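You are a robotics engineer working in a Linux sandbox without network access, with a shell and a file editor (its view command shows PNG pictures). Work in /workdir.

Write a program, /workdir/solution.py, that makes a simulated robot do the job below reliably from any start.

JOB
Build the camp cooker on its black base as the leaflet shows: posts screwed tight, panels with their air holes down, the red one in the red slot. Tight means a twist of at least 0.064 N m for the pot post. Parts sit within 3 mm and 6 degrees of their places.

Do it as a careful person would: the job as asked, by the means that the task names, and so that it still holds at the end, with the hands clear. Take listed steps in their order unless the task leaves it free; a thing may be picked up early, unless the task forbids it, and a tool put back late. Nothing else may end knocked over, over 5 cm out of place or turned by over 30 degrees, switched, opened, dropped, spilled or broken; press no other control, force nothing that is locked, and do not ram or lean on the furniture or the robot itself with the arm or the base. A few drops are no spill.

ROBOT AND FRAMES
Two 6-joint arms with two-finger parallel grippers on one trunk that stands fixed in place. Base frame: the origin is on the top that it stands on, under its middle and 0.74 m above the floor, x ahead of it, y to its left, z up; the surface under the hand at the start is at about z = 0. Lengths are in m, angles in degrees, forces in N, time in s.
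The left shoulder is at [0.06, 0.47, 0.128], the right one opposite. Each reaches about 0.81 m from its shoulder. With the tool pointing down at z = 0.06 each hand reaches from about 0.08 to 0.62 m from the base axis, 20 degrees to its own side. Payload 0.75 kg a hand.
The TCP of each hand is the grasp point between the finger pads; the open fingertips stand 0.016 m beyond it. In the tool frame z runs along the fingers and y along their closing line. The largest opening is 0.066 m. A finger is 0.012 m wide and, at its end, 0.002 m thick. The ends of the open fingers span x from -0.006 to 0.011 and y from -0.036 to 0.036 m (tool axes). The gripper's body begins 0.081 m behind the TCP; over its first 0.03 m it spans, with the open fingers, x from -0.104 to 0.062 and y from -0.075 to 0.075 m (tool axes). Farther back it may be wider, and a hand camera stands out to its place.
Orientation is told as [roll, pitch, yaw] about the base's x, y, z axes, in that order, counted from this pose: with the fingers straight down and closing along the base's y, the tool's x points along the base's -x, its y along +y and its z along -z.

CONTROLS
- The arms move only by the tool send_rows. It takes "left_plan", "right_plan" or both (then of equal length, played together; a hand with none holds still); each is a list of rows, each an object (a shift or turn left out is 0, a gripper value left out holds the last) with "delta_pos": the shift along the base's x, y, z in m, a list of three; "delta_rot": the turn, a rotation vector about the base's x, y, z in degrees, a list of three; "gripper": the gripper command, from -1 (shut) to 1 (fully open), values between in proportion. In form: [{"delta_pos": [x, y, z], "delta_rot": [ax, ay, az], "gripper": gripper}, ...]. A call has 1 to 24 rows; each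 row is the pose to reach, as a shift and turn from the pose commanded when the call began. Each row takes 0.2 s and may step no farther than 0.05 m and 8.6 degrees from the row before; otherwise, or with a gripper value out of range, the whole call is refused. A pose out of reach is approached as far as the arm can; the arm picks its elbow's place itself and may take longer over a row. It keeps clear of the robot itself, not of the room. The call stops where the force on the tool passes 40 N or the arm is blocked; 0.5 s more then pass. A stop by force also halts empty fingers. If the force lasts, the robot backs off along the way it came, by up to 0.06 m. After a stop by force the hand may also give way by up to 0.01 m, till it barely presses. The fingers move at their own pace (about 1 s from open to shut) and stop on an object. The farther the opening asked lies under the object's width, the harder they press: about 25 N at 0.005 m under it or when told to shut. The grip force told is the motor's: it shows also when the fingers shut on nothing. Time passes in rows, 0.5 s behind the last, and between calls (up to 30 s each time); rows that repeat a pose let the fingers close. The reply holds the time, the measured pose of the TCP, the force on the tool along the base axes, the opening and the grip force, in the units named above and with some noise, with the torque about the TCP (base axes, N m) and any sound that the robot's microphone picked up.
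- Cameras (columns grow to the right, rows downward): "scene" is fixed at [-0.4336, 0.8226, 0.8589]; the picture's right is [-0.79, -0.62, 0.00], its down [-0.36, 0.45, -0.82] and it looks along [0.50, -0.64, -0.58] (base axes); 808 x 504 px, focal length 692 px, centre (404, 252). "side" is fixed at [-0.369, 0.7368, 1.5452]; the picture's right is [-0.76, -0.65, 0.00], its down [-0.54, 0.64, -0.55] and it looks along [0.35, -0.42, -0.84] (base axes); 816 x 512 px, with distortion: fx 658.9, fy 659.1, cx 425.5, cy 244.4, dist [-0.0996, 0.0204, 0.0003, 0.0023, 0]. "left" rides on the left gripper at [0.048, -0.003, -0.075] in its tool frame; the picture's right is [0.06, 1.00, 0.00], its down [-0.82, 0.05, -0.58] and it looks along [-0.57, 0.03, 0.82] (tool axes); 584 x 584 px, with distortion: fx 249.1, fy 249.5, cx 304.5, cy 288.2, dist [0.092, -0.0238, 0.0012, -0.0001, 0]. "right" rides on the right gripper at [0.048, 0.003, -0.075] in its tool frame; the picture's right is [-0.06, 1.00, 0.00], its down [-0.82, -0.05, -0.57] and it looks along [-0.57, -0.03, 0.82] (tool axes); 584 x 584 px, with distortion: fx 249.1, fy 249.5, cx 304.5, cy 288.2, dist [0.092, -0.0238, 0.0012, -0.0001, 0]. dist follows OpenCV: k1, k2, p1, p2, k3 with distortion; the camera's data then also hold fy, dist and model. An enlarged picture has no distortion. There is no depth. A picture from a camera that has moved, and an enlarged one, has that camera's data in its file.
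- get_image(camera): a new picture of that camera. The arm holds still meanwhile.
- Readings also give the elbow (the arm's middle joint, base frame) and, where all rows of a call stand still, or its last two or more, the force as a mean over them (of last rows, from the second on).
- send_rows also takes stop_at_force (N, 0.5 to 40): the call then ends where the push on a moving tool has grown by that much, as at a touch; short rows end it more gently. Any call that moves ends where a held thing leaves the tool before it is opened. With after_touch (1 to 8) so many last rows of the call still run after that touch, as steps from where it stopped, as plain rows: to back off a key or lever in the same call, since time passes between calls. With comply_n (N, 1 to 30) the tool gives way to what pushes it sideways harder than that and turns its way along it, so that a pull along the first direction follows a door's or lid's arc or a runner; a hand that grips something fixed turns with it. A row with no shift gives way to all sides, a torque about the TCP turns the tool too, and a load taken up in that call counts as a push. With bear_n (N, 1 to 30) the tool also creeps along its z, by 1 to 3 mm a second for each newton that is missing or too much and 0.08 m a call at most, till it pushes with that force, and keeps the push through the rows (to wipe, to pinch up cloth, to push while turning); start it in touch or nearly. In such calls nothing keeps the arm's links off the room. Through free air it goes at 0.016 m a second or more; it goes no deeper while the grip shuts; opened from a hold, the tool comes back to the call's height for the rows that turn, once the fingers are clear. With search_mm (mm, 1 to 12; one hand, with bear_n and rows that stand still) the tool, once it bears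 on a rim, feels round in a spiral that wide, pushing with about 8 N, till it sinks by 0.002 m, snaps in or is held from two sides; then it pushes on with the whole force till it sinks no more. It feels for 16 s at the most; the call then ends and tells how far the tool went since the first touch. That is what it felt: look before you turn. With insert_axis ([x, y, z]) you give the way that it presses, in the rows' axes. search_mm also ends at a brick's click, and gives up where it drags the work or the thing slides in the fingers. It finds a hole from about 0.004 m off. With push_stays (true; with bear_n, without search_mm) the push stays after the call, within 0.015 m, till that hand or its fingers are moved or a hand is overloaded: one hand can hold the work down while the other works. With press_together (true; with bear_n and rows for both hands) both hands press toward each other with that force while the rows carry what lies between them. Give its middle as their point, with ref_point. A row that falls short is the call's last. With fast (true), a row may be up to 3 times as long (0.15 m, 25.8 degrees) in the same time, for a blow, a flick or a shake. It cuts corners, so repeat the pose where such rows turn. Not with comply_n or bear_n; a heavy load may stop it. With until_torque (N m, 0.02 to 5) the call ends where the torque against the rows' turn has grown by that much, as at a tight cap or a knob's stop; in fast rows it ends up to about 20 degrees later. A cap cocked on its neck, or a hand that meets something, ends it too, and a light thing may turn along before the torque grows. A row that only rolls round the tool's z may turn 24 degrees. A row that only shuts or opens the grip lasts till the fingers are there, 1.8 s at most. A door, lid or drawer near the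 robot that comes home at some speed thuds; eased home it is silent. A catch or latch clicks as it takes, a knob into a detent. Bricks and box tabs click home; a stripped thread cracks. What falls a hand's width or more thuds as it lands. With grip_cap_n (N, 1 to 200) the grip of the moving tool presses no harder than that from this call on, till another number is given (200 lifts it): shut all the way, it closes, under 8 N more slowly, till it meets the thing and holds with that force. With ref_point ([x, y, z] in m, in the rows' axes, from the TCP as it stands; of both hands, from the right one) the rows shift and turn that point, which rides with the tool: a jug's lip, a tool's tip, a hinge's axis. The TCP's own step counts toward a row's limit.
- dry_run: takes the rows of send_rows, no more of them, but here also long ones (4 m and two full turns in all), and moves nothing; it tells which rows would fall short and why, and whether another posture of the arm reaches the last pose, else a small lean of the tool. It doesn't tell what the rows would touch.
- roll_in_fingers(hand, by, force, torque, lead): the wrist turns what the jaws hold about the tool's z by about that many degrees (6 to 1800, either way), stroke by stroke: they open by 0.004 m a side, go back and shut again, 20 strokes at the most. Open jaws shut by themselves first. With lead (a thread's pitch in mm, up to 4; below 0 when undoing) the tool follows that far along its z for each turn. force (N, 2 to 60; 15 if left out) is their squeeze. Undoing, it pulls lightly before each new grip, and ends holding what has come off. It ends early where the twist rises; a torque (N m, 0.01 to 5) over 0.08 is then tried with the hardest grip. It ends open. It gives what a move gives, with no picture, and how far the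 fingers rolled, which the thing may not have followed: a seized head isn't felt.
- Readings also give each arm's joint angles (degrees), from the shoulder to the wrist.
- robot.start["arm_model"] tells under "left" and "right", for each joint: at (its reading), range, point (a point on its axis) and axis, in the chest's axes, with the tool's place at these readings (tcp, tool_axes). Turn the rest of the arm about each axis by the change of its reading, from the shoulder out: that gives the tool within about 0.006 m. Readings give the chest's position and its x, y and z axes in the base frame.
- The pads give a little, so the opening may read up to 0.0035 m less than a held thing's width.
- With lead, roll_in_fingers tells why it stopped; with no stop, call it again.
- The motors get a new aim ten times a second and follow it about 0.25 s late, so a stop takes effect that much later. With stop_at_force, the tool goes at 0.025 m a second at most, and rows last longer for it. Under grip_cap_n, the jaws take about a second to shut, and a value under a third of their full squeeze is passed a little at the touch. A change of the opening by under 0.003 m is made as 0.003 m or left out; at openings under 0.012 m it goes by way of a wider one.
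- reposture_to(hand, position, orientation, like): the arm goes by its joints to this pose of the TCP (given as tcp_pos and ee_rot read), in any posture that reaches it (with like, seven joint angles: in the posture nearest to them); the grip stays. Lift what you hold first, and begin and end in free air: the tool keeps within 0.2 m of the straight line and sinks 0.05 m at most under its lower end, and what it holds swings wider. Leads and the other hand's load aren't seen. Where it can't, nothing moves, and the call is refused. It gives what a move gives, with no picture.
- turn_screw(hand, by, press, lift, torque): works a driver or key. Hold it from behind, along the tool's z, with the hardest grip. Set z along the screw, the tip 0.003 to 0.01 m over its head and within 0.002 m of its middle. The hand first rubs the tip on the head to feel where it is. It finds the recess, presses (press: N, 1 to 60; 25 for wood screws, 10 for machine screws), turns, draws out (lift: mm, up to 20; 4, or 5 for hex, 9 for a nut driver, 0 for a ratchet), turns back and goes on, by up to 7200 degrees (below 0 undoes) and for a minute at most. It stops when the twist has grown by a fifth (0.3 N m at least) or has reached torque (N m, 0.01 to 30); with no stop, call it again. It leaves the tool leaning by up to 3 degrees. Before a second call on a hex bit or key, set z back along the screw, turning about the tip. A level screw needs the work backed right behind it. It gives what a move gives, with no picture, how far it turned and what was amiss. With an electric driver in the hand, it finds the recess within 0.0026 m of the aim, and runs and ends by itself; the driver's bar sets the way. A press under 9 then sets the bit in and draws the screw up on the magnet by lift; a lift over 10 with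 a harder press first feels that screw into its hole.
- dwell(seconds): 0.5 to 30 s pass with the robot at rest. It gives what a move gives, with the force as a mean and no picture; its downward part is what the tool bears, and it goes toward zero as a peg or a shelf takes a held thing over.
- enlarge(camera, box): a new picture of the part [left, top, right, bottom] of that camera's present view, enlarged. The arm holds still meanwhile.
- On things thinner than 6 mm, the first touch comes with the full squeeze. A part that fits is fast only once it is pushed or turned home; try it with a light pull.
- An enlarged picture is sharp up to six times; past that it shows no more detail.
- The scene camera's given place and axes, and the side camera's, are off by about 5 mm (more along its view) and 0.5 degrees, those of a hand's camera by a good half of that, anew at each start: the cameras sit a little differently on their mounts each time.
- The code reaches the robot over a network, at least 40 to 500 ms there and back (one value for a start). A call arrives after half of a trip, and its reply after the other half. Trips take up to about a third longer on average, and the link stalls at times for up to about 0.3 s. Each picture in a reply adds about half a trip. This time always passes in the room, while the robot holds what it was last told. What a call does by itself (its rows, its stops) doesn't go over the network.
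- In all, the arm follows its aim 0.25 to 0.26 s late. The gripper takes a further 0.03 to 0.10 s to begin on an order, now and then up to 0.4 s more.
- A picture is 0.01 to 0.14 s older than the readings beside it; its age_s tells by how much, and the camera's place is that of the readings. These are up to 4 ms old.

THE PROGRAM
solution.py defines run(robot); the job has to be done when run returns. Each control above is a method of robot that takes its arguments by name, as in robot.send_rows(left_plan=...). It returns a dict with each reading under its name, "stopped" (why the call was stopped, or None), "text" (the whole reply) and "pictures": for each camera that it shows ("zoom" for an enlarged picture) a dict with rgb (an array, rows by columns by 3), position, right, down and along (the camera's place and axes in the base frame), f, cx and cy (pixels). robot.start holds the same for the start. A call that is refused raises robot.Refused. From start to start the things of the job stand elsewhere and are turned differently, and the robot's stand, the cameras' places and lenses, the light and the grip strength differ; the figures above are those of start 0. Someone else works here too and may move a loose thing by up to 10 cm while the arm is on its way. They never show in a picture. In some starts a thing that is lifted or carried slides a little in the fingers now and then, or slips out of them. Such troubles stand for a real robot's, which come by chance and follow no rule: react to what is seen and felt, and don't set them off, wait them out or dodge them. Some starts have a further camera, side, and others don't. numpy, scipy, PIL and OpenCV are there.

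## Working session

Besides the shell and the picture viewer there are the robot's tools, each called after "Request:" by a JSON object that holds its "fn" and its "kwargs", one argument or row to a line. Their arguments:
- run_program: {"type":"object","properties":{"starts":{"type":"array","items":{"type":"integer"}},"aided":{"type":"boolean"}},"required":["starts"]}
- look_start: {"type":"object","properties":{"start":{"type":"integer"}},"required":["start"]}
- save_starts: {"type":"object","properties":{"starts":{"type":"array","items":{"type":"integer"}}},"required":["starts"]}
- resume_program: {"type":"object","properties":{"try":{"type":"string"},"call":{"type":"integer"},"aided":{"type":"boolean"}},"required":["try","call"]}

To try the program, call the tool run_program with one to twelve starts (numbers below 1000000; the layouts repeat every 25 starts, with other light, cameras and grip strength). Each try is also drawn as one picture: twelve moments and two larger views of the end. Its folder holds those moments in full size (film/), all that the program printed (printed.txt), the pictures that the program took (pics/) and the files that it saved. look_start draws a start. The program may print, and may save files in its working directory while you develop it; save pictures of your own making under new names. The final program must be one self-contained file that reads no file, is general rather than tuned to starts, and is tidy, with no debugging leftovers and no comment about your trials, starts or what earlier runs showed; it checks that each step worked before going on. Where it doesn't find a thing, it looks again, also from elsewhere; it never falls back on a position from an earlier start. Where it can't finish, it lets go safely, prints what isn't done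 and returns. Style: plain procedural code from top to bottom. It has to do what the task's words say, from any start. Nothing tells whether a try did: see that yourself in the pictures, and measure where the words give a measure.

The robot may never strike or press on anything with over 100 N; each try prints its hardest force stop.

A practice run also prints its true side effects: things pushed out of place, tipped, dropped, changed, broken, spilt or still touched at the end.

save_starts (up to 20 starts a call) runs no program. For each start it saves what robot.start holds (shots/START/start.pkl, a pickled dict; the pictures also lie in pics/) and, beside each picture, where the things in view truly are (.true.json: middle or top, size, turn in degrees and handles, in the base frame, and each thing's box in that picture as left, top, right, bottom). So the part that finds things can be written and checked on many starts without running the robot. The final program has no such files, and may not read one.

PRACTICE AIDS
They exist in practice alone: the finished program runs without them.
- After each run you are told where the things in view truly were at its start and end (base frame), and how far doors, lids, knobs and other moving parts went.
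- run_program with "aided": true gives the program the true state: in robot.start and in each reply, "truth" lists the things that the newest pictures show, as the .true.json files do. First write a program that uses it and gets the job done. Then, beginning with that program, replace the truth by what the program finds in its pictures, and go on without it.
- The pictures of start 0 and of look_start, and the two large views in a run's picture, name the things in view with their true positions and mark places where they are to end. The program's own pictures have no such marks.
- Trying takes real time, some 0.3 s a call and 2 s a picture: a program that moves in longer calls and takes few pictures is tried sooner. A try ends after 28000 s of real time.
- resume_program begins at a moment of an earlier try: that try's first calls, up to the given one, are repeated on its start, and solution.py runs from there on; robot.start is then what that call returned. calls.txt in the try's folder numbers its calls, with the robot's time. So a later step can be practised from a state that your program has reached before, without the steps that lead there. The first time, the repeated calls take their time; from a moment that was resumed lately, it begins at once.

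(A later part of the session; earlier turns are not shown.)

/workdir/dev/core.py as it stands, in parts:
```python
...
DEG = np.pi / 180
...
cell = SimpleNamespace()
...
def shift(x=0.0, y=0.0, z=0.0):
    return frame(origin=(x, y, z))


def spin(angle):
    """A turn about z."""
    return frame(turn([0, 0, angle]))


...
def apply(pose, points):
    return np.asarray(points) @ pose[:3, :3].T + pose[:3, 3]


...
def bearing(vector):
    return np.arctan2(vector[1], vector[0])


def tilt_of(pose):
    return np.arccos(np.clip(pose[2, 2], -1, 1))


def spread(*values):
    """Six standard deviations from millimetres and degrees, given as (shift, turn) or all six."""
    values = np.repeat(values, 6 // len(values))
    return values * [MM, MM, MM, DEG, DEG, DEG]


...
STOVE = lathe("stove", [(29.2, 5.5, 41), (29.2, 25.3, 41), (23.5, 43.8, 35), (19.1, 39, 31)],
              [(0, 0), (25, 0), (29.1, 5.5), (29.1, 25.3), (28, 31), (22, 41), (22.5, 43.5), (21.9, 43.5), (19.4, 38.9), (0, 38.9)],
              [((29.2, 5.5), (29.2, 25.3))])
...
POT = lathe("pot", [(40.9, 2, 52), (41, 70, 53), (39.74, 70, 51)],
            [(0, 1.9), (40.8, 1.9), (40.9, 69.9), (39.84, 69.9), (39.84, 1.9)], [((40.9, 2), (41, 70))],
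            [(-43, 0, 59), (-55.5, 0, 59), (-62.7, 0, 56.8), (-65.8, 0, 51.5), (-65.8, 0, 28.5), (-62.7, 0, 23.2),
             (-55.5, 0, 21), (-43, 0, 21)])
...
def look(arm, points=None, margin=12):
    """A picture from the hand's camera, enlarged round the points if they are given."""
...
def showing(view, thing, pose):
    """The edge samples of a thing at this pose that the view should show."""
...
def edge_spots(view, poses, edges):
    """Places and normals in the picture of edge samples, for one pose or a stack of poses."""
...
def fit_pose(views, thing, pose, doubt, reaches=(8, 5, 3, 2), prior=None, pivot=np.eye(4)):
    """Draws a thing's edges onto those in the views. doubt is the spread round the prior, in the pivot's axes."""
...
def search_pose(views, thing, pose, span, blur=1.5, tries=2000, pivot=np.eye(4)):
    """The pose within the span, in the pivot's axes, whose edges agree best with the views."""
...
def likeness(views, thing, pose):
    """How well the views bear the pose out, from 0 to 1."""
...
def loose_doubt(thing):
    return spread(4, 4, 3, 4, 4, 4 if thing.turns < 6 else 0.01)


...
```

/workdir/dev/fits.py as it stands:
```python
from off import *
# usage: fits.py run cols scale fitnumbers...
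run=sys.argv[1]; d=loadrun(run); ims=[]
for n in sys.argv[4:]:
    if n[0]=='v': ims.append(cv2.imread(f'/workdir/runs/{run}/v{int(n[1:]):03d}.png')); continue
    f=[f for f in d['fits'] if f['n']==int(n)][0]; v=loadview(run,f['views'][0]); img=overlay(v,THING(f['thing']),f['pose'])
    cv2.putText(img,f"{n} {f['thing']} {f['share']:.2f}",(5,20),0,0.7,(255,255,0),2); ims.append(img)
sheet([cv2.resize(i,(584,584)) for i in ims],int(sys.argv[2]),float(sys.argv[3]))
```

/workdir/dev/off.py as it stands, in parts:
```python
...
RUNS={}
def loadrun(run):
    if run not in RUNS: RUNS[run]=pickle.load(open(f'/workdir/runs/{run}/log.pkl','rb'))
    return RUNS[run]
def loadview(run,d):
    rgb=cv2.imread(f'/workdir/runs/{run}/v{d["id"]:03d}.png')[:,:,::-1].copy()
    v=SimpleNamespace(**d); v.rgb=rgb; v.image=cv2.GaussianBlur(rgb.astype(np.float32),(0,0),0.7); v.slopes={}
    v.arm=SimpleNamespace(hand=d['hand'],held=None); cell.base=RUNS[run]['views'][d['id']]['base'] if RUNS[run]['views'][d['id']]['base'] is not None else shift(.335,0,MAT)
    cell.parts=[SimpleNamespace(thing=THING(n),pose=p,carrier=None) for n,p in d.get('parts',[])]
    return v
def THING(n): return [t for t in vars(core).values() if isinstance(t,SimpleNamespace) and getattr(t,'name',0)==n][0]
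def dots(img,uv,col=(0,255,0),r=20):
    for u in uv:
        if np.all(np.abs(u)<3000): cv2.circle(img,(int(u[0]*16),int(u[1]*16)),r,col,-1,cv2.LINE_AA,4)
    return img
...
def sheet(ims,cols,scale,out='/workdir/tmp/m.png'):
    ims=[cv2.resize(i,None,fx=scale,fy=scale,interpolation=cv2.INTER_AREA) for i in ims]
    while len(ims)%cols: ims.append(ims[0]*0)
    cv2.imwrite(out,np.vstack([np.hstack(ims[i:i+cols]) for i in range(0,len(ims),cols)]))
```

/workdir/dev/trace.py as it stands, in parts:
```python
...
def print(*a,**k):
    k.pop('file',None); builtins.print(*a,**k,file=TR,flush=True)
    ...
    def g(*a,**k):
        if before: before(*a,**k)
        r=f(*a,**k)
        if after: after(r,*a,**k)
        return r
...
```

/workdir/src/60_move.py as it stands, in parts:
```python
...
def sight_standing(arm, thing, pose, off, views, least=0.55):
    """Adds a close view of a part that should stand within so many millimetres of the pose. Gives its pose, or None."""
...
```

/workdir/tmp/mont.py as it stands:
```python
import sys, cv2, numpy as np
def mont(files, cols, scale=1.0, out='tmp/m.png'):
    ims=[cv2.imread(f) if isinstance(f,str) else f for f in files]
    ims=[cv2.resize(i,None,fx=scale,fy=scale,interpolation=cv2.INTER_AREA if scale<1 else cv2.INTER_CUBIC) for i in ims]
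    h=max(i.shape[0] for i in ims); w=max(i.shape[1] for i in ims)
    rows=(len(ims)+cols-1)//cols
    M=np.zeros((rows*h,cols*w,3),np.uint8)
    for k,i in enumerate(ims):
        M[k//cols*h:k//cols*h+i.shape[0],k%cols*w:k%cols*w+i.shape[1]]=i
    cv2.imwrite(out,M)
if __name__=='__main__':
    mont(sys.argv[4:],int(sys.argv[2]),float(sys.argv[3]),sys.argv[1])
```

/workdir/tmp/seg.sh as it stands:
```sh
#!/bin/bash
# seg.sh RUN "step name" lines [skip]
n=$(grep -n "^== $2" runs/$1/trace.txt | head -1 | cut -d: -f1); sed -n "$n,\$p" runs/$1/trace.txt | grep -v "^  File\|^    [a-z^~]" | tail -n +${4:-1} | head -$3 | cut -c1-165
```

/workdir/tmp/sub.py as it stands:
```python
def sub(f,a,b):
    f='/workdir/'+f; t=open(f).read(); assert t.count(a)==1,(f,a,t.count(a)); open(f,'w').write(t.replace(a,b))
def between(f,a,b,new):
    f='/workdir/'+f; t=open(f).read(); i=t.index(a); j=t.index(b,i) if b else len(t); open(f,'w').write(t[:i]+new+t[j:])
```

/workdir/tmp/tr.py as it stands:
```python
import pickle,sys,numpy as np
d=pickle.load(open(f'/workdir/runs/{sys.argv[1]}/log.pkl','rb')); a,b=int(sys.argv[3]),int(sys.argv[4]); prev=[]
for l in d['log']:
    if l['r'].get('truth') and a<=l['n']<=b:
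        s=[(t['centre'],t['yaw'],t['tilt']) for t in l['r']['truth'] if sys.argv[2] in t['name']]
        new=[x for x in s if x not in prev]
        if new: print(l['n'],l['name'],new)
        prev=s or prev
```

View /workdir/tmp/m.png

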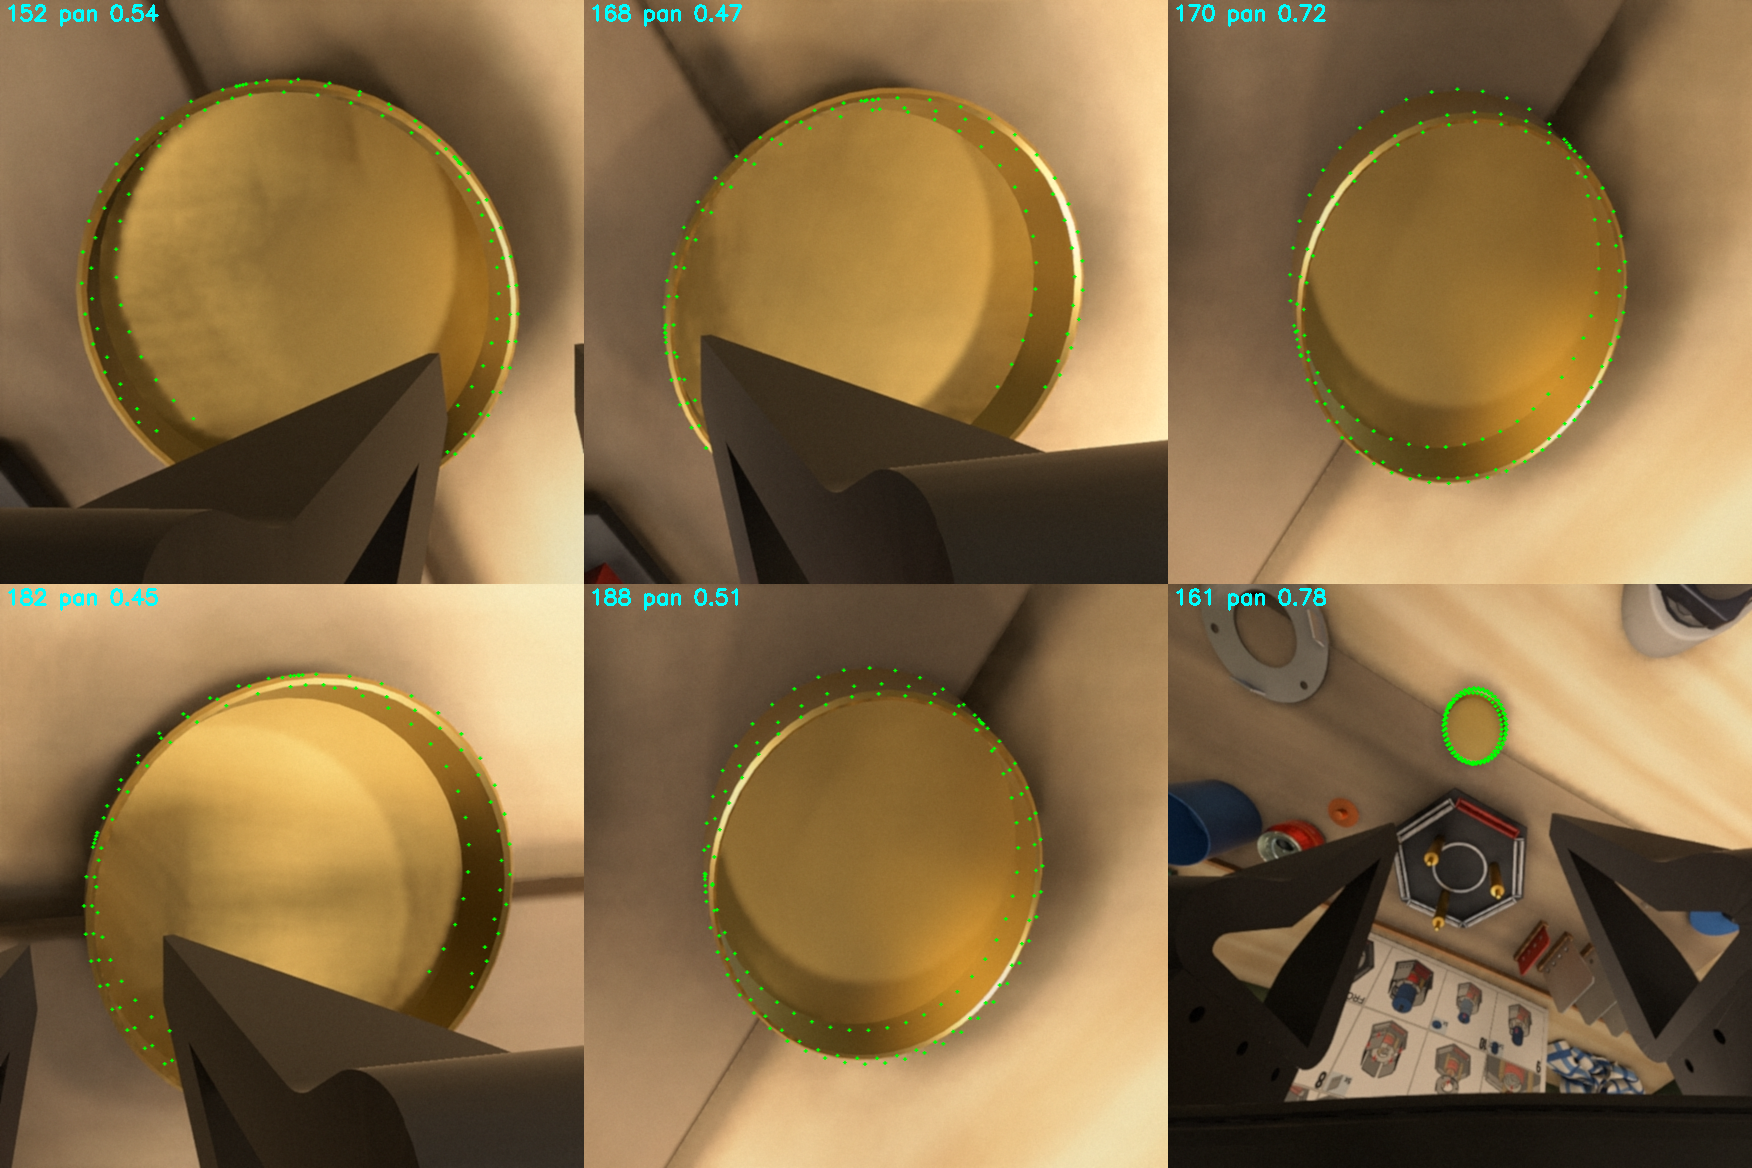

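```bash
cd /workdir/tmp && cat > standchk.py <<'Q'
import sys,glob,os,time; sys.path.insert(0,'/workdir/dev')
from off import *
def old(views,thing,pose,off):
    pivot, doubt = shift(z=thing.top), loose_doubt(thing)
    yaw = {1: 18 + off, 3: 4 + 2 * off}.get(thing.turns, 0)
    span = spread(off + 4, off + 4, 3 * len(views), 2 + off / 2, 2 + off / 2, yaw)
    fits = []
    while len(fits) < 3 and all(fit.share < 0.8 for fit in fits):
        guess = search_pose(views, thing, pose, span, (2, 3, 1.5)[len(fits)], 6000, pivot)
        fits.append(fit_pose(views, thing, guess, doubt, (6, 4, 3, 2), None, pivot))
    return max(fits, key=lambda fit: fit.share),len(fits)
def new(views,thing,pose,off):
    pivot, doubt = shift(z=thing.top), loose_doubt(thing)
    yaw = {1: 18 + off, 3: 4 + 2 * off}.get(thing.turns, 0)
    span = spread(off + 4, off + 4, 3 * len(views), 2 + off / 2, 2 + off / 2, yaw)
    best=None; n=0
    for blur,scale in ROUNDS:
        if best is not None and best.share>=0.8: break
        n+=1
        if scale is None: guess = search_pose(views, thing, best.pose, spread(2,2,4,5,5,yaw/4), blur, 6000, pivot)
        else: guess = search_pose(views, thing, pose, span*[1,1,scale,scale,scale,1], blur, int(6000*scale), pivot)
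        fit=fit_pose(views, thing, guess, doubt, (6, 4, 3, 2), None, pivot)
        if best is None or fit.share>best.share: best=fit
    return best,n
ROUNDS=[(2,1),(3,1),(1.5,1),(3,3),(1.5,None),(2,3),(1,None)]
def cases(run):
    d=loadrun(run); seen=set()
    for f in d['fits']:
        if f['thing'] in('base','finger') or f['thing'].endswith('panel') or len(f['views'])!=1 or f['views'][0]['id'] in seen: continue
        th=THING(f['thing'])
        if not np.allclose(f['doubt'],loose_doubt(th)) or f['views'][0]['fx']<260 and f['views'][0]['opening']>0.06 and th is not STOVE: continue
        vid=f['views'][0]['id']; seen.add(vid)
        G=[g for g in d['fits'] if len(g['views'])==1 and g['views'][0]['id']==vid and g['thing']==f['thing']]
        yield f,th,max(g['share'] for g in G)
if __name__=='__main__':
  for p in sorted(glob.glob('/workdir/runs/03[79]*/log.pkl')):
    run=p.split('/')[-2]
    for f,th,sh in cases(run):
        if sh<0.66:
            v=loadview(run,f['views'][0]); c=[p.pose for p in cell.parts if p.thing.name==th.name and p.pose is not None]
            if not c: continue
            pose=min(c,key=lambda q:norm((q-f['pose0'])[:3,3]))
            if norm((pose-f['pose0'])[:3,3])>0.03: continue
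            T=[t for t in RUNS[run]['views'][v.id]['truth'] or [] if norm(np.array(t['centre'])-apply(pose,[0,0,th.top/2]))<0.02]
            out=[]
            for k in range(2):
                b,n=new([v],th,pose,4); out.append(f'{b.share:.2f}/{n} z{b.pose[2,3]*1e3:.0f} t{tilt_of(b.pose)/DEG:.0f}')
            print(run[-8:],f'v{v.id}',th.name,f'was {sh:.2f} from z{pose[2,3]*1e3:.0f} t{tilt_of(pose)/DEG:.0f}',out,[(t['name'][:9],t['tilt']) for t in T],flush=True)
    RUNS.clear()
Q
time python3 standchk.py
```

```text
start213 v281 pot was 0.08 from z9 t1 ['0.34/7 z26 t24', '0.30/7 z27 t23'] []
start215 v91 pan was 0.37 from z-17 t8 ['0.88/4 z-1 t1', '0.89/5 z-1 t1'] [('priming p', 0)]
start215 v95 pan was 0.41 from z-15 t10 ['0.92/4 z-1 t1', '0.91/4 z-1 t1'] [('priming p', 0)]
start215 v99 pan was 0.39 from z-16 t10 ['0.84/4 z-1 t1', '0.93/5 z-1 t1'] [('priming p', 0)]
start215 v103 pan was 0.35 from z-16 t10 ['0.92/7 z-1 t1', '0.93/5 z-1 t1'] [('priming p', 0)]
start215 v107 pan was 0.33 from z-15 t10 ['0.83/4 z-1 t0', '0.93/6 z-1 t1'] [('priming p', 0)]
start215 v111 pan was 0.36 from z-15 t10 ['0.86/4 z-1 t1', '0.86/5 z-1 t1'] [('priming p', 0)]
start215 v115 pan was 0.39 from z-15 t10 ['0.93/4 z-1 t1', '0.94/5 z-1 t1'] [('priming p', 0)]
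start215 v119 pan was 0.35 from z-16 t9 ['0.86/5 z-1 t1', '0.85/4 z-1 t1'] [('priming p', 0)]
start215 v123 pan was 0.38 from z-17 t6 ['0.89/5 z-1 t1', '0.88/5 z-1 t1'] [('priming p', 0)]
start215 v127 pan was 0.38 from z-15 t10 ['0.89/4 z-1 t1', '0.87/4 z-1 t1'] [('priming p', 0)]
start215 v131 pan was 0.43 from z-14 t10 ['0.92/4 z-1 t1', '0.93/4 z-1 t1'] [('priming p', 0)]
start215 v135 pan was 0.30 from z-17 t11 ['0.48/7 z-7 t10', '0.49/7 z-7 t5'] [('priming p', 0)]
start215 v139 pan was 0.41 from z-14 t10 ['0.86/4 z-1 t1', '0.87/4 z-1 t1'] [('priming p', 0)]
start215 v143 pan was 0.38 from z-16 t10 ['0.93/5 z-1 t1', '0.85/5 z-1 t1'] [('priming p', 0)]
start215 v147 pan was 0.38 from z-17 t11 ['0.90/5 z-1 t1', '0.87/5 z-1 t1'] [('priming p', 0)]
start215 v151 pan was 0.39 from z-14 t10 ['0.88/4 z-1 t1', '0.88/4 z-1 t1'] [('priming p', 0)]
start215 v155 pan was 0.41 from z-14 t11 ['0.89/4 z-1 t1', '0.88/4 z-1 t1'] [('priming p', 0)]
start215 v159 pan was 0.36 from z-16 t10 ['0.84/6 z-1 t1', '0.92/5 z-1 t1'] [('priming p', 0)]
start215 v163 pan was 0.38 from z-15 t10 ['0.82/4 z-1 t1', '0.91/4 z-1 t1'] [('priming p', 0)]
start215 v167 pan was 0.36 from z-14 t10 ['0.89/4 z-1 t1', '0.87/5 z-1 t1'] [('priming p', 0)]
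start215 v171 pan was 0.36 from z-18 t9 ['0.90/5 z-1 t1', '0.90/5 z-1 t1'] [('priming p', 0)]
start215 v175 pan was 0.34 from z-16 t11 ['0.45/7 z-8 t10', '0.88/5 z-1 t1'] [('priming p', 0)]
start215 v179 pan was 0.36 from z-14 t10 ['0.89/4 z-1 t1', '0.88/4 z-1 t1'] [('priming p', 0)]
start215 v183 pan was 0.36 from z-14 t10 ['0.92/4 z-1 t1', '0.95/4 z-1 t1'] [('priming p', 0)]
start215 v187 pan was 0.37 from z-16 t10 ['0.90/7 z-1 t1', '0.82/4 z-1 t1'] [('priming p', 0)]
start215 v191 pan was 0.36 from z-16 t9 ['0.86/4 z-1 t1', '0.88/4 z-1 t1'] [('priming p', 0)]
start215 v195 pan was 0.35 from z-15 t10 ['0.86/4 z-1 t1', '0.84/4 z-1 t1'] [('priming p', 0)]
start215 v199 pan was 0.36 from z-14 t4 ['0.88/4 z-1 t1', '0.89/4 z-1 t1'] [('priming p', 0)]
start215 v203 pan was 0.40 from z-15 t10 ['0.93/4 z-1 t1', '0.94/4 z-1 t1'] [('priming p', 0)]
start215 v207 pan was 0.41 from z-16 t11 ['0.92/5 z-1 t1', '0.93/4 z-1 t1'] [('priming p', 0)]
start215 v211 pan was 0.36 from z-14 t10 ['0.87/4 z-1 t1', '0.87/4 z-1 t1'] [('priming p', 0)]
start215 v215 pan was 0.43 from z-14 t11 ['0.94/4 z-1 t1', '0.95/4 z-1 t1'] [('priming p', 0)]
start215 v219 pan was 0.39 from z-15 t10 ['0.91/4 z-1 t1', '0.92/5 z-1 t1'] [('priming p', 0)]
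start215 v223 pan was 0.43 from z-16 t10 ['0.88/7 z-1 t1', '0.88/4 z-1 t1'] [('priming p', 0)]
start215 v227 pan was 0.39 from z-14 t11 ['0.86/5 z-1 t1', '0.88/4 z-1 t1'] [('priming p', 0)]
start211 v93 stove was 0.06 from z11 t2 ['0.08/7 z12 t3', '0.07/7 z9 t2'] []
start211 v94 stove was 0.14 from z11 t2 ['0.12/7 z13 t6', '0.13/7 z11 t7'] []
start212 v92 stove was 0.07 from z6 t5 ['0.07/7 z15 t12', '0.07/7 z8 t1'] []
start212 v93 stove was 0.05 from z6 t5 ['0.13/7 z19 t20', '0.14/7 z17 t18'] []
start212 v129 cover was 0.59 from z66 t0 ['0.73/7 z61 t1', '0.77/7 z61 t1'] [('copper fi', 0)]
start214 v82 pan was 0.54 from z6 t4 ['0.90/5 z8 t16', '0.90/5 z8 t16'] [('priming p', 15)]
start214 v83 pan was 0.62 from z6 t4 ['0.62/7 z8 t3', '0.62/7 z8 t4'] [('priming p', 15)]
start214 v88 pan was 0.47 from z9 t12 ['0.82/4 z7 t15', '0.83/4 z7 t15'] [('priming p', 15)]
start214 v94 pan was 0.45 from z5 t4 ['0.82/4 z8 t15', '0.83/4 z8 t15'] [('priming p', 15)]
start214 v95 pan was 0.38 from z5 t4 ['0.71/7 z7 t15', '0.72/7 z7 t15'] [('priming p', 15)]
start214 v100 pan was 0.44 from z0 t12 ['0.72/7 z8 t16', '0.73/7 z8 t16'] [('priming p', 15)]
start214 v269 pot was 0.10 from z9 t0 ['0.17/7 z11 t15', '0.18/7 z14 t16'] []
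start214 v270 pot was 0.18 from z9 t0 ['0.19/7 z7 t1', '0.17/7 z8 t2'] []
start214 v280 pot was 0.57 from z9 t0 ['0.78/7 z9 t0', '0.77/7 z9 t0'] [('blue brew', 0)]
start214 v285 pot was 0.59 from z13 t7 ['0.55/7 z14 t15', '0.78/7 z9 t0'] [('blue brew', 0)]
start220 v83 pan was 0.49 from z-2 t3 ['0.94/5 z7 t15', '0.94/5 z7 t15'] [('priming p', 15)]
start220 v84 pan was 0.39 from z-2 t3 ['0.59/7 z8 t3', '0.58/7 z8 t3'] [('priming p', 15)]
real	1m38.822s
user	1m31.570s
sys	0m7.905s
```

```bash
cd /workdir/tmp && cat > e41.py <<'Q'
from sub import *
between('src/60_move.py','def sight_standing','def step_aside','''def sight_standing(arm, thing, pose, off, views, least=0.55):
    """Adds a close view of a part that should stand within so many millimetres of the pose. Gives its pose, or None."""
    views.append(look(arm, apply(pose, thing.points), margin=25))
    pivot, doubt, prior = shift(z=thing.top), loose_doubt(thing), None
    if thing.turns != 2:
        yaw = {1: 18 + off, 3: 4 + 2 * off}.get(thing.turns, 0)
        span = spread(off + 4, off + 4, 3 * len(views), 2 + off / 2, 2 + off / 2, yaw)
    elif len(views) > 1:
        span = spread(off + 3, off + 8, 7, 8, 10, 2 + off)
    else:
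        pivot, span = shift(z=0.005), spread(3 + 1.5 * off, 1.5 * off, 0, 8, 0, 1 + off)
        doubt, prior = span + spread(0.3, 0.15), pose
    best = SimpleNamespace(pose=pose, share=0.0)

    def search(middle, scope, blur, tries):
        if best.share >= 0.8:
            return best
        guess = search_pose(views, thing, middle, scope, blur, tries, pivot)
        return max(best, fit_pose(views, thing, guess, doubt, (6, 4, 3, 2), prior, pivot), key=lambda fit: fit.share)
    for blur in (2, 3, 1.5):
        best = search(pose, span, blur, 6000)
    for blur in (3, 2) if thing.turns != 2 else ():
        best = search(pose, span * [1, 1, 3, 3, 3, 1], blur, 18000)
        best = search(best.pose, spread(2, 2, 4, 5, 5, 0) + span * [0, 0, 0, 0, 0, 0.25], blur / 2, 6000)
    return best.pose if best.share > (least if prior is None else max(least, 0.66)) else None


''')
Q
python3 e41.py; cd ..; tmp/seg.sh 039_start214 "pot" 120 | grep -v "^   \(examine\)" | cut -c1-150;  python3 tmp/tr.py 039_start214 "brew pot" 0 2000 | head -20
```

```text
== pot c799 t1513
 take pot c799 t1513 right cost 0.8 at [413.3 -344.7 9.2] grip [-20.1 -34.9 58.0] lean 0
   grip   c800 t1516 20 -> 21.6 0.0N
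      fit417 c802 v[269] pot share 0.10 n 19 at [ 417.67 -326.3    10.05] tilt 6.2 d [ 0.8   5.53 -1.58  3.53 -0.61 -0.21]
      fit418 c802 v[269] pot share 0.05 n 9 at [ 417.19 -332.18   10.55] tilt 3.4 d [ 0.55 -0.87  1.82 -1.17 -0.52  0.04]
      fit419 c802 v[269] pot share 0.10 n 18 at [ 420.36 -331.41    7.66] tilt 7.3 d [-1.08  2.16  0.4   1.93  1.39  0.1 ]
the pot is not where it was
 RECOVER pot c802 t1520 Lost('the pot is not where it was') open 21.6
   grip   c803 t1523 38 -> 37.6 0.0N
      fit420 c807 v[270] pot share 0.18 n 36 at [ 415.37 -334.07    7.83] tilt 0.9 d [ 1.36  1.13  0.21  0.34 -0.61 -0.  ]
      fit421 c807 v[270] pot share 0.11 n 23 at [ 413.36 -333.97    9.79] tilt 2.2 d [-0.17  1.25 -0.78  0.93  0.46 -0.04]
      fit422 c807 v[270] pot share 0.13 n 26 at [ 413.47 -335.6     9.27] tilt 2.7 d [-0.22 -0.34  1.72 -0.49  0.71  0.  ]
      fit423 c810 v[270, 271] pot share 0.14 n 60 at [ 421.98 -329.52    5.96] tilt 1.1 d [ 0.86  1.87 -1.26  1.43 -0.73  0.03]
      fit424 c810 v[270, 271] pot share 0.16 n 69 at [ 422.56 -329.32    3.96] tilt 0.4 d [ 0.83  1.49 -0.76  1.13 -0.09  0.01]
      fit425 c810 v[270, 271] pot share 0.19 n 79 at [ 422.53 -329.45   10.18] tilt 0.9 d [ 0.61  1.63 -1.6   1.51 -0.03  0.01]
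 look_for pot c810 t1539 [413.3 -344.7 9.2]
   grip   c811 t1542 66 -> 65.6 0.1N
      fit426 c818 v[274, 273, 272] pot share 0.63 n 308 at [ 377.17 -262.43    8.09] tilt 0.7 d [ 1.89 -1.68 -2.84 -1.82 -1.72  3.46]
      fit427 c818 v[274, 272, 273] pot share 0.37 n 220 at [ 377.89 -288.69   -4.8 ] tilt 16.7 d [-3.07  0.17 -3.84 -1.16  2.98 -3.37]
      fit428 c818 v[274, 273, 272] pot share 0.28 n 143 at [ 443.52 -196.09    3.14] tilt 9.5 d [-1.55  3.68 -4.01 -1.53  1.29  2.74]
      fit429 c818 v[274, 273, 272] pot share 0.36 n 226 at [ 455.22 -230.55    5.56] tilt 13.3 d [ 2.17  1.26  0.17  0.09 -1.99 -0.27]
      fit430 c818 v[272, 274, 273] pot share 0.38 n 178 at [ 439.85 -333.2     0.91] tilt 1.7 d [ 3.05  1.69  0.37  0.37 -1.76  1.36]
      fit431 c818 v[272, 274, 273] pot share 0.32 n 151 at [ 446.83 -292.81    0.66] tilt 9.4 d [-0.1  -2.36 -1.29 -0.82  0.3  -1.51]
   found [377.2 -262.4 8.1] tilt 1
 take pot c818 t1556 right cost 1.3 at [377.2 -262.4 8.1] grip [-20.1 34.9 58.0] lean 0
   grip   c819 t1570 20 -> 20.4 0.1N
      fit432 c822 v[275] pot share 0.67 n 126 at [ 377.24 -263.1     8.95] tilt 0.2 d [ 0.09  0.21  0.52  0.46 -0.    0.  ]
      fit433 c822 v[275] pot share 0.66 n 125 at [ 377.24 -263.12    8.96] tilt 0.2 d [-0.19 -0.43 -1.44  0.    0.11 -0.  ]
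      fit434 c822 v[275] pot share 0.66 n 125 at [ 377.24 -263.11    8.94] tilt 0.2 d [-0.16 -0.02  0.13  0.05  0.2  -0.  ]
   creep  c823 t1582 off [1.2 -0.8 0.3 -0.2 -0.1 -0.3] z 77.1 F [-0.1 -0.3 1.2]
   settle c824 t1583 off [0.3 -0.4 -0.8 -0.2 -0.0 0.3] z 76.0 F [1.6 0.7 0.4]
   grip   c825 t1584 0 -> 2.0 27.0N
   creep  c826 t1587 off [-1.6 -0.8 -3.3 -0.3 0.6 0.1] z 102.2 F [-0.2 0.5 -3.3]
      fit435 c827 v[276] pot share 0.46 n 79 at [ 374.91 -263.93   35.35] tilt 0.4 d [ 0.22  1.37 -1.19  1.09 -0.58 -0.31]
      fit436 c827 v[276] pot share 0.61 n 102 at [ 374.97 -263.91   36.17] tilt 0.7 d [ 0.28  1.38 -0.37  0.18 -0.14 -0.09]
      fit437 c827 v[276] pot share 0.61 n 101 at [ 374.96 -263.91   36.17] tilt 0.7 d [ 0.27  1.38 -0.37  0.18 -0.14 -0.14]
      fit438 c827 v[276] pot share 0.47 n 81 at [ 374.91 -263.91   35.35] tilt 0.4 d [ 0.22  1.38 -1.19  1.11 -0.59 -0.03]
 put c827 t1587 [0.0 0.0 84.0]
      fit439 c830 v[277] base share 1.00 n 109 at [337.41 -57.03   9.03] tilt 0.1 d [-0.05 -0.01  0.23 -0.01  0.06 -0.  ]
      fit440 c831 v[278] pot share 0.43 n 73 at [336.81 -56.92 132.57] tilt 0.5 d [-0.74 -1.3   0.57 -0.82  0.75 -0.15]
      fit441 c831 v[278] pot share 0.64 n 107 at [336.87 -56.76 131.61] tilt 0.4 d [-0.68 -1.15 -0.38 -0.07  0.19 -0.32]
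      fit442 c831 v[278] pot share 0.46 n 79 at [336.78 -56.84 131.1 ] tilt 0.8 d [-0.77 -1.23 -0.9  -0.86  1.02 -1.8 ]
      fit443 c831 v[278] pot share 0.47 n 79 at [336.82 -56.66 130.07] tilt 0.7 d [-0.73 -1.05 -1.92 -0.52  1.03  1.84]
      fit444 c832 v[279] pot share 0.43 n 73 at [336.66 -56.98 132.32] tilt 0.6 d [-0.75 -1.3   0.55 -0.81  0.77 -0.09]
      fit445 c832 v[279] pot share 0.62 n 104 at [336.73 -56.82 131.4 ] tilt 0.4 d [-0.68 -1.15 -0.37 -0.08  0.19 -0.08]
      fit446 c832 v[279] pot share 0.57 n 95 at [336.75 -56.84 131.49] tilt 0.4 d [-0.66 -1.17 -0.28 -0.1   0.16 -3.4 ]
      fit447 c832 v[279] pot share 0.50 n 85 at [336.67 -56.82 130.93] tilt 0.4 d [-0.74 -1.14 -0.84 -0.38  0.68  0.01]
the pot does not show in the fingers
 RECOVER pot c832 t1599 Trouble('the pot does not show in the fingers') open 2.0
   settle c834 t1612 off [0.5 -0.7 0.6 0.1 0.2 0.3] z 106.2 F [0.2 0.3 0.8]
   creep  c835 t1615 off [-0.7 0.1 0.0 0.1 -0.1 0.3] z 75.5 F [0.9 -0.1 4.8]
   grip   c836 t1617 18 -> 18.0 0.0N
      fit448 c840 v[280] pot share 0.55 n 104 at [ 372.62 -260.9     8.17] tilt 3.9 d [-1.75  1.3  -0.92  1.16  1.2  -0.03]
      fit449 c840 v[280] pot share 0.57 n 107 at [ 373.2  -261.13    8.39] tilt 3.4 d [-1.98  1.53 -1.57  1.29  1.72 -0.02]
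      fit450 c840 v[280] pot share 0.55 n 106 at [ 379.5 -261.1    8.4] tilt 3.2 d [ 1.68  1.01 -1.35  0.75 -1.67 -0.01]
      fit451 c843 v[280, 281] pot share 0.62 n 251 at [ 376.77 -263.24    8.22] tilt 0.8 d [-0.06 -0.42 -0.99 -0.65  0.23 -0.68]
      fit452 c843 v[280, 281] pot share 0.57 n 228 at [ 378.73 -261.46    8.  ] tilt 2.5 d [ 0.95 -0.27 -1.47 -0.19 -0.89  0.54]
      fit453 c843 v[280, 281] pot share 0.61 n 247 at [ 376.67 -263.26    8.26] tilt 0.8 d [ 0.39 -0.42 -0.59 -0.5  -0.17 -0.53]
 look_for pot c843 t1635 [377.2 -263.1 8.9]
   grip   c844 t1638 66 -> 66.0 0.0N
      fit454 c850 v[282, 284, 283] pot share 0.77 n 395 at [ 370.96 -257.1    12.76] tilt 7.3 d [ 3.15 -2.05 -1.83 -1.91 -2.87 -2.01]
      fit455 c850 v[282, 283, 284] pot share 0.23 n 149 at [ 438.17 -220.17    7.81] tilt 4.3 d [-3.3  -2.41 -0.65 -1.33  3.76 -0.42]
      fit456 c850 v[283, 282, 284] pot share 0.30 n 156 at [ 466.21 -119.06   -5.43] tilt 9.4 d [-1.06  2.76 -3.1   1.57  1.32  0.23]
      fit457 c850 v[282, 284, 283] pot share 0.25 n 165 at [ 425.77 -199.41   14.57] tilt 14.5 d [ 0.65 -1.38  3.91 -1.58 -0.77  0.37]
      fit458 c850 v[282, 283, 284] pot share 0.42 n 234 at [ 512.86 -158.22   16.55] tilt 13.1 d [-0.    1.44 -0.75  1.25  1.24  1.72]
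      fit459 c850 v[284, 283, 282] pot share 0.22 n 133 at [ 307.47 -187.28    5.94] tilt 11.4 d [-2.13  2.09 -0.39  3.23  2.69  2.33]
   found [371.0 -257.1 12.8] tilt 7
 take pot c850 t1648 right cost 0.8 at [371.0 -257.1 12.8] grip [-20.1 -34.9 58.0] lean 0
   grip   c851 t1662 20 -> 19.8 0.2N
      fit460 c853 v[285] pot share 0.55 n 99 at [ 367.72 -247.59   14.47] tilt 14.9 d [-0.28  2.67  1.34  2.07  0.86 -0.4 ]
      fit461 c853 v[285] pot share 0.48 n 86 at [ 368.55 -248.88   16.23] tilt 14.1 d [-0.41  3.44  3.1   3.24 -0.4   0.68]
      fit462 c853 v[285] pot share 0.59 n 78 at [ 366.31 -248.49   19.32] tilt 15.8 d [-1.76  1.94  4.58  2.4   1.19  1.11]
   creep  c854 t1669 off [0.5 -0.2 -0.1 -0.2 0.1 0.0] z 75.2 F [0.3 0.4 0.7]
   settle c854 t1669 off [0.5 -0.2 -0.1 -0.2 0.1 0.0] z 75.2 F [0.3 0.4 0.7]
   grip   c855 t1671 0 -> 1.8 27.2N
   creep  c856 t1673 off [-1.3 -1.3 -2.8 -0.0 0.3 -0.3] z 100.8 F [0.6 -0.4 -3.1]
      fit463 c857 v[286] pot share 0.22 n 38 at [ 367.06 -250.02   46.04] tilt 15.5 d [ 0.37 -0.01 -0.21 -0.09 -0.8   0.58]
      fit464 c857 v[286] pot share 0.71 n 113 at [ 363.2  -259.43   45.18] tilt 13.8 d [-3.49 -9.42 -1.07 -7.6   3.4   0.54]
      fit465 c857 v[286] pot share 0.39 n 64 at [ 365.24 -245.27   53.15] tilt 20.9 d [-1.45  4.73  6.9   4.22  2.51 -1.61]
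      fit466 c857 v[286] pot share 0.32 n 53 at [ 366.33 -242.28   52.45] tilt 22.5 d [-0.36  7.73  6.2   5.86  2.79 -3.49]
 put c857 t1673 [0.0 0.0 84.0]
      fit467 c859 v[287] base share 0.97 n 95 at [337.33 -57.     8.88] tilt 0.0 d [-0.    0.02  0.18  0.03 -0.03 -0.05]
      fit468 c860 v[288] pot share 0.72 n 123 at [337.03 -56.92 131.07] tilt 0.3 d [ 0.06  0.02  0.08  0.01 -0.05  0.39]
      fit469 c860 v[288] pot share 0.73 n 124 at [337.02 -56.92 131.08] tilt 0.3 d [ 0.05  0.02  0.09  0.01 -0.05  0.62]
      fit470 c860 v[288] pot share 0.73 n 123 at [337.02 -56.92 131.08] tilt 0.3 d [ 0.05  0.01  0.1   0.01 -0.05  0.62]
      fit471 c860 v[288] pot share 0.72 n 122 at [337.02 -56.92 131.09] tilt 0.3 d [ 0.05  0.01  0.1   0.01 -0.05  0.64]
   creep  c861 t1682 off [0.0 0.5 -1.2 0.2 0.0 0.1] z 182.4 F [1.9 3.1 -0.1]
   settle c861 t1682 off [-0.0 0.7 -1.1 0.2 0.0 0.1] z 182.4 F [1.9 3.1 -0.1]
   creep  c862 t1684 off [0.2 -0.1 0.2 -0.1 0.2 -0.2] z 171.8 F [1.5 0.7 0.0]
   off_seat beside 0.3 above 12.3 tilt 0.2
   creep  c863 t1686 off [0.3 0.3 2.1 0.0 0.0 -0.1] z 159.7 F [1.1 0.7 0.5]
   off_seat beside 0.4 above 0.1 tilt 0.0
      fit472 c864 v[289] pot share 0.75 n 129 at [337.55 -56.37  92.74] tilt 0.1 d [-0.05  0.05 -0.01  0.03  0.04 -0.01]
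      fit473 c864 v[289] pot share 0.73 n 124 at [337.54 -56.36  92.74] tilt 0.1 d [-0.06  0.06 -0.01  0.03  0.06  0.38]
      fit474 c864 v[289] pot share 0.74 n 125 at [337.54 -56.36  92.74] tilt 0.1 d [-0.06  0.06 -0.01  0.03  0.06  0.39]
   off_seat beside 0.6 above -0.1 tilt 0.1
 release c864 t1686
   creep  c865 t1688 off [-0.8 -0.8 -1.0 -0.3 0.2 0.1] z 159.4 F [-2.6 -2.9 -1.8]
   grip   c866 t1689 14 -> 13.8 0.1N
   creep  c867 t1692 off [-0.7 -0.6 -1.0 -0.2 0.2 0.1] z 191.0 F [-1.7 -3.1 -1.5]
      fit475 c868 v[290] base share 0.97 n 111 at [337.14 -56.93   9.15] tilt 0.0 d [-0.07  0.01 -0.13 -0.01 -0.01  0.01]
      fit476 c869 v[291] pot share 0.83 n 157 at [336.76 -57.2   92.69] tilt 0.3 d [ 0.    0.42 -0.36  0.26 -0.25  0.3 ]
   off_seat beside 0.7 above -0.5 tilt 0.3
 seated True c869 t1692
   TRUTH pot [0.0 -15.0 0.0] yaw -90.0 tilt 0 base [0.334, -0.057, 0.02] -90.0 panels [0, 0, 0, 0, 0, 0]
   off_seat beside 0.7 above -0.5 tilt 0.3
## checkpoint 21 at call 869 clock 1691.6
== lid c869 t1692
1 send_rows [([0.41, -0.359, 0.044], -90.0, 0)]
199 send_rows [([0.41, -0.36, 0.044], -90.0, 0)]
801 send_rows [([0.387, -0.307, 0.044], -89.0, 0)]
802 enlarge [([0.375, -0.278, 0.044], -89.0, 0)]
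825 send_rows [([0.374, -0.277, 0.044], -90.0, 0)]
826 send_rows [([0.372, -0.278, 0.071], -90.0, 1)]
828 send_rows [([0.385, -0.197, 0.168], -12.0, 0)]
829 send_rows [([0.338, -0.043, 0.167], 72.0, 0)]
833 send_rows [([0.385, -0.237, 0.167], -41.0, 0)]
834 send_rows [([0.375, -0.278, 0.075], -89.0, 0)]
835 send_rows [([0.374, -0.277, 0.044], -89.0, 0)]
836 send_rows [([0.374, -0.277, 0.044], -90.0, 0)]
855 send_rows [([0.369, -0.276, 0.051], -89.0, 13)]
856 send_rows [([0.368, -0.277, 0.078], -89.0, 14)]
858 send_rows [([0.334, -0.071, 0.167], -90.0, 0)]
861 send_rows [([0.334, -0.071, 0.151], -90.0, 0)]
862 send_rows [([0.335, -0.071, 0.141], -90.0, 0)]
863 send_rows [([0.335, -0.071, 0.128], -90.0, 0)]
865 send_rows [([0.334, -0.072, 0.129], -90.0, 0)]
866 send_rows [([0.334, -0.072, 0.128], -90.0, 0)]
```

```bash
cd /workdir && python3 dev/fits.py 039_start214 3 1.0 432 436 441 462 464 468
```

```text
(no output)
```

View /workdir/tmp/m.png

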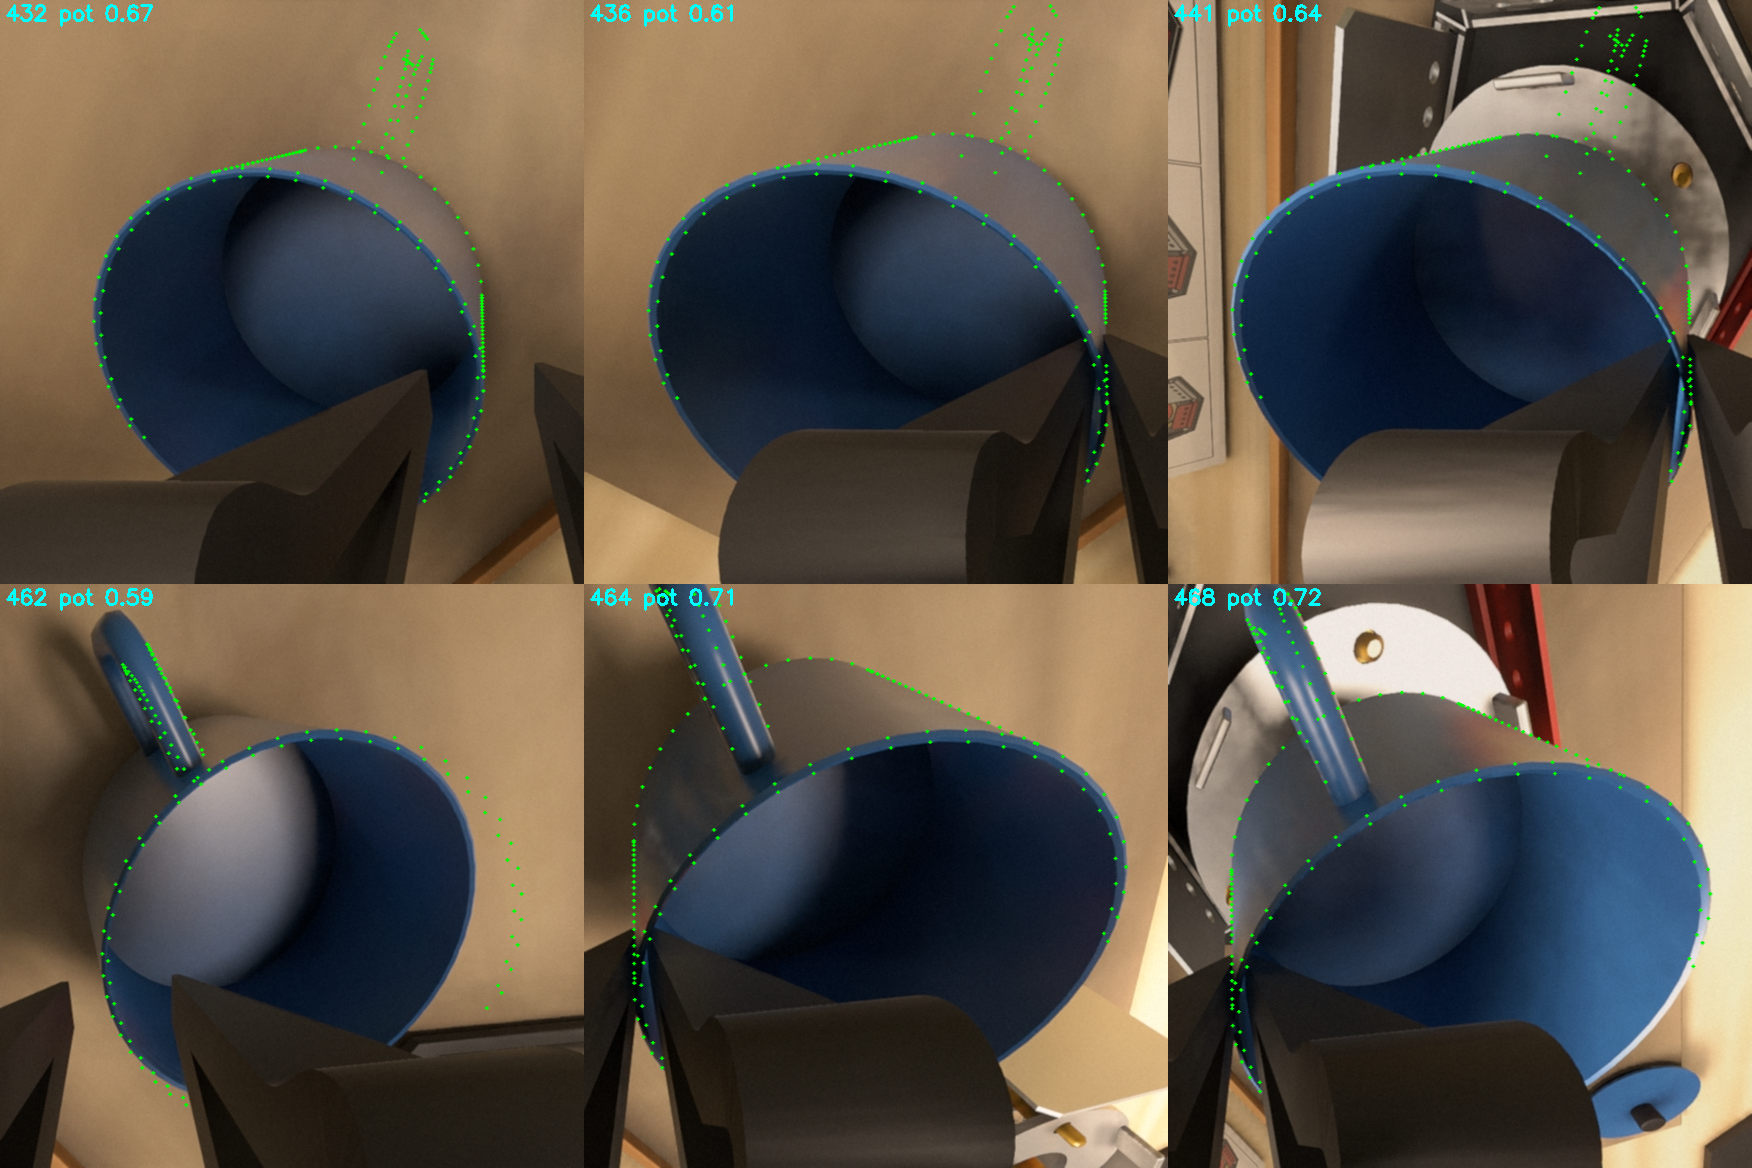

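```bash
cd /workdir && cat > tmp/potyaw.py <<'Q'
import sys,glob,os; sys.path.insert(0,'/workdir/dev')
from off import *
run='039_start214'; d=loadrun(run); ims=[]
for n in (426,454):
    f=[f for f in d['fits'] if f['n']==n][0]; V=[loadview(run,w) for w in f['views']]
    for v in V:
        img=cv2.resize(v.rgb[:,:,::-1],None,fx=3,fy=3,interpolation=cv2.INTER_CUBIC); E=showing(v,POT,f['pose']); uv=edge_spots(v,f['pose'],E)[0]
        dots(img,uv*3+1,r=14); c=(uv.mean(0)*3).astype(int); img=cv2.copyMakeBorder(img,292,292,292,292,0); ims.append(img[c[1]:c[1]+584,c[0]:c[0]+584])
    print(n,[round(likeness(V,POT,spin(0)@f['pose']@spin(y*DEG)),2) for y in range(0,360,10)], bearing(f['pose'][:3,0])/DEG)
sheet(ims,3,1.0)
Q
python3 tmp/potyaw.py
```

```text
426 [np.float64(0.49), np.float64(0.46), np.float64(0.46), np.float64(0.45), np.float64(0.45), np.float64(0.45), np.float64(0.46), np.float64(0.44), np.float64(0.44), np.float64(0.44), np.float64(0.44), np.float64(0.42), np.float64(0.4), np.float64(0.39), np.float64(0.39), np.float64(0.4), np.float64(0.44), np.float64(0.43), np.float64(0.39), np.float64(0.35), np.float64(0.35), np.float64(0.33), np.float64(0.35), np.float64(0.35), np.float64(0.37), np.float64(0.39), np.float64(0.38), np.float64(0.39), np.float64(0.38), np.float64(0.39), np.float64(0.39), np.float64(0.4), np.float64(0.41), np.float64(0.45), np.float64(0.46), np.float64(0.5)] -74.53195838686483
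454 [np.float64(0.56), np.float64(0.42), np.float64(0.41), np.float64(0.4), np.float64(0.39), np.float64(0.37), np.float64(0.37), np.float64(0.37), np.float64(0.39), np.float64(0.38), np.float64(0.38), np.float64(0.38), np.float64(0.39), np.float64(0.4), np.float64(0.4), np.float64(0.42), np.float64(0.41), np.float64(0.41), np.float64(0.39), np.float64(0.41), np.float64(0.4), np.float64(0.41), np.float64(0.39), np.float64(0.39), np.float64(0.39), np.float64(0.4), np.float64(0.39), np.float64(0.4), np.float64(0.4), np.float64(0.41), np.float64(0.41), np.float64(0.41), np.float64(0.41), np.float64(0.41), np.float64(0.42), np.float64(0.41)] 90.79751984982181
```

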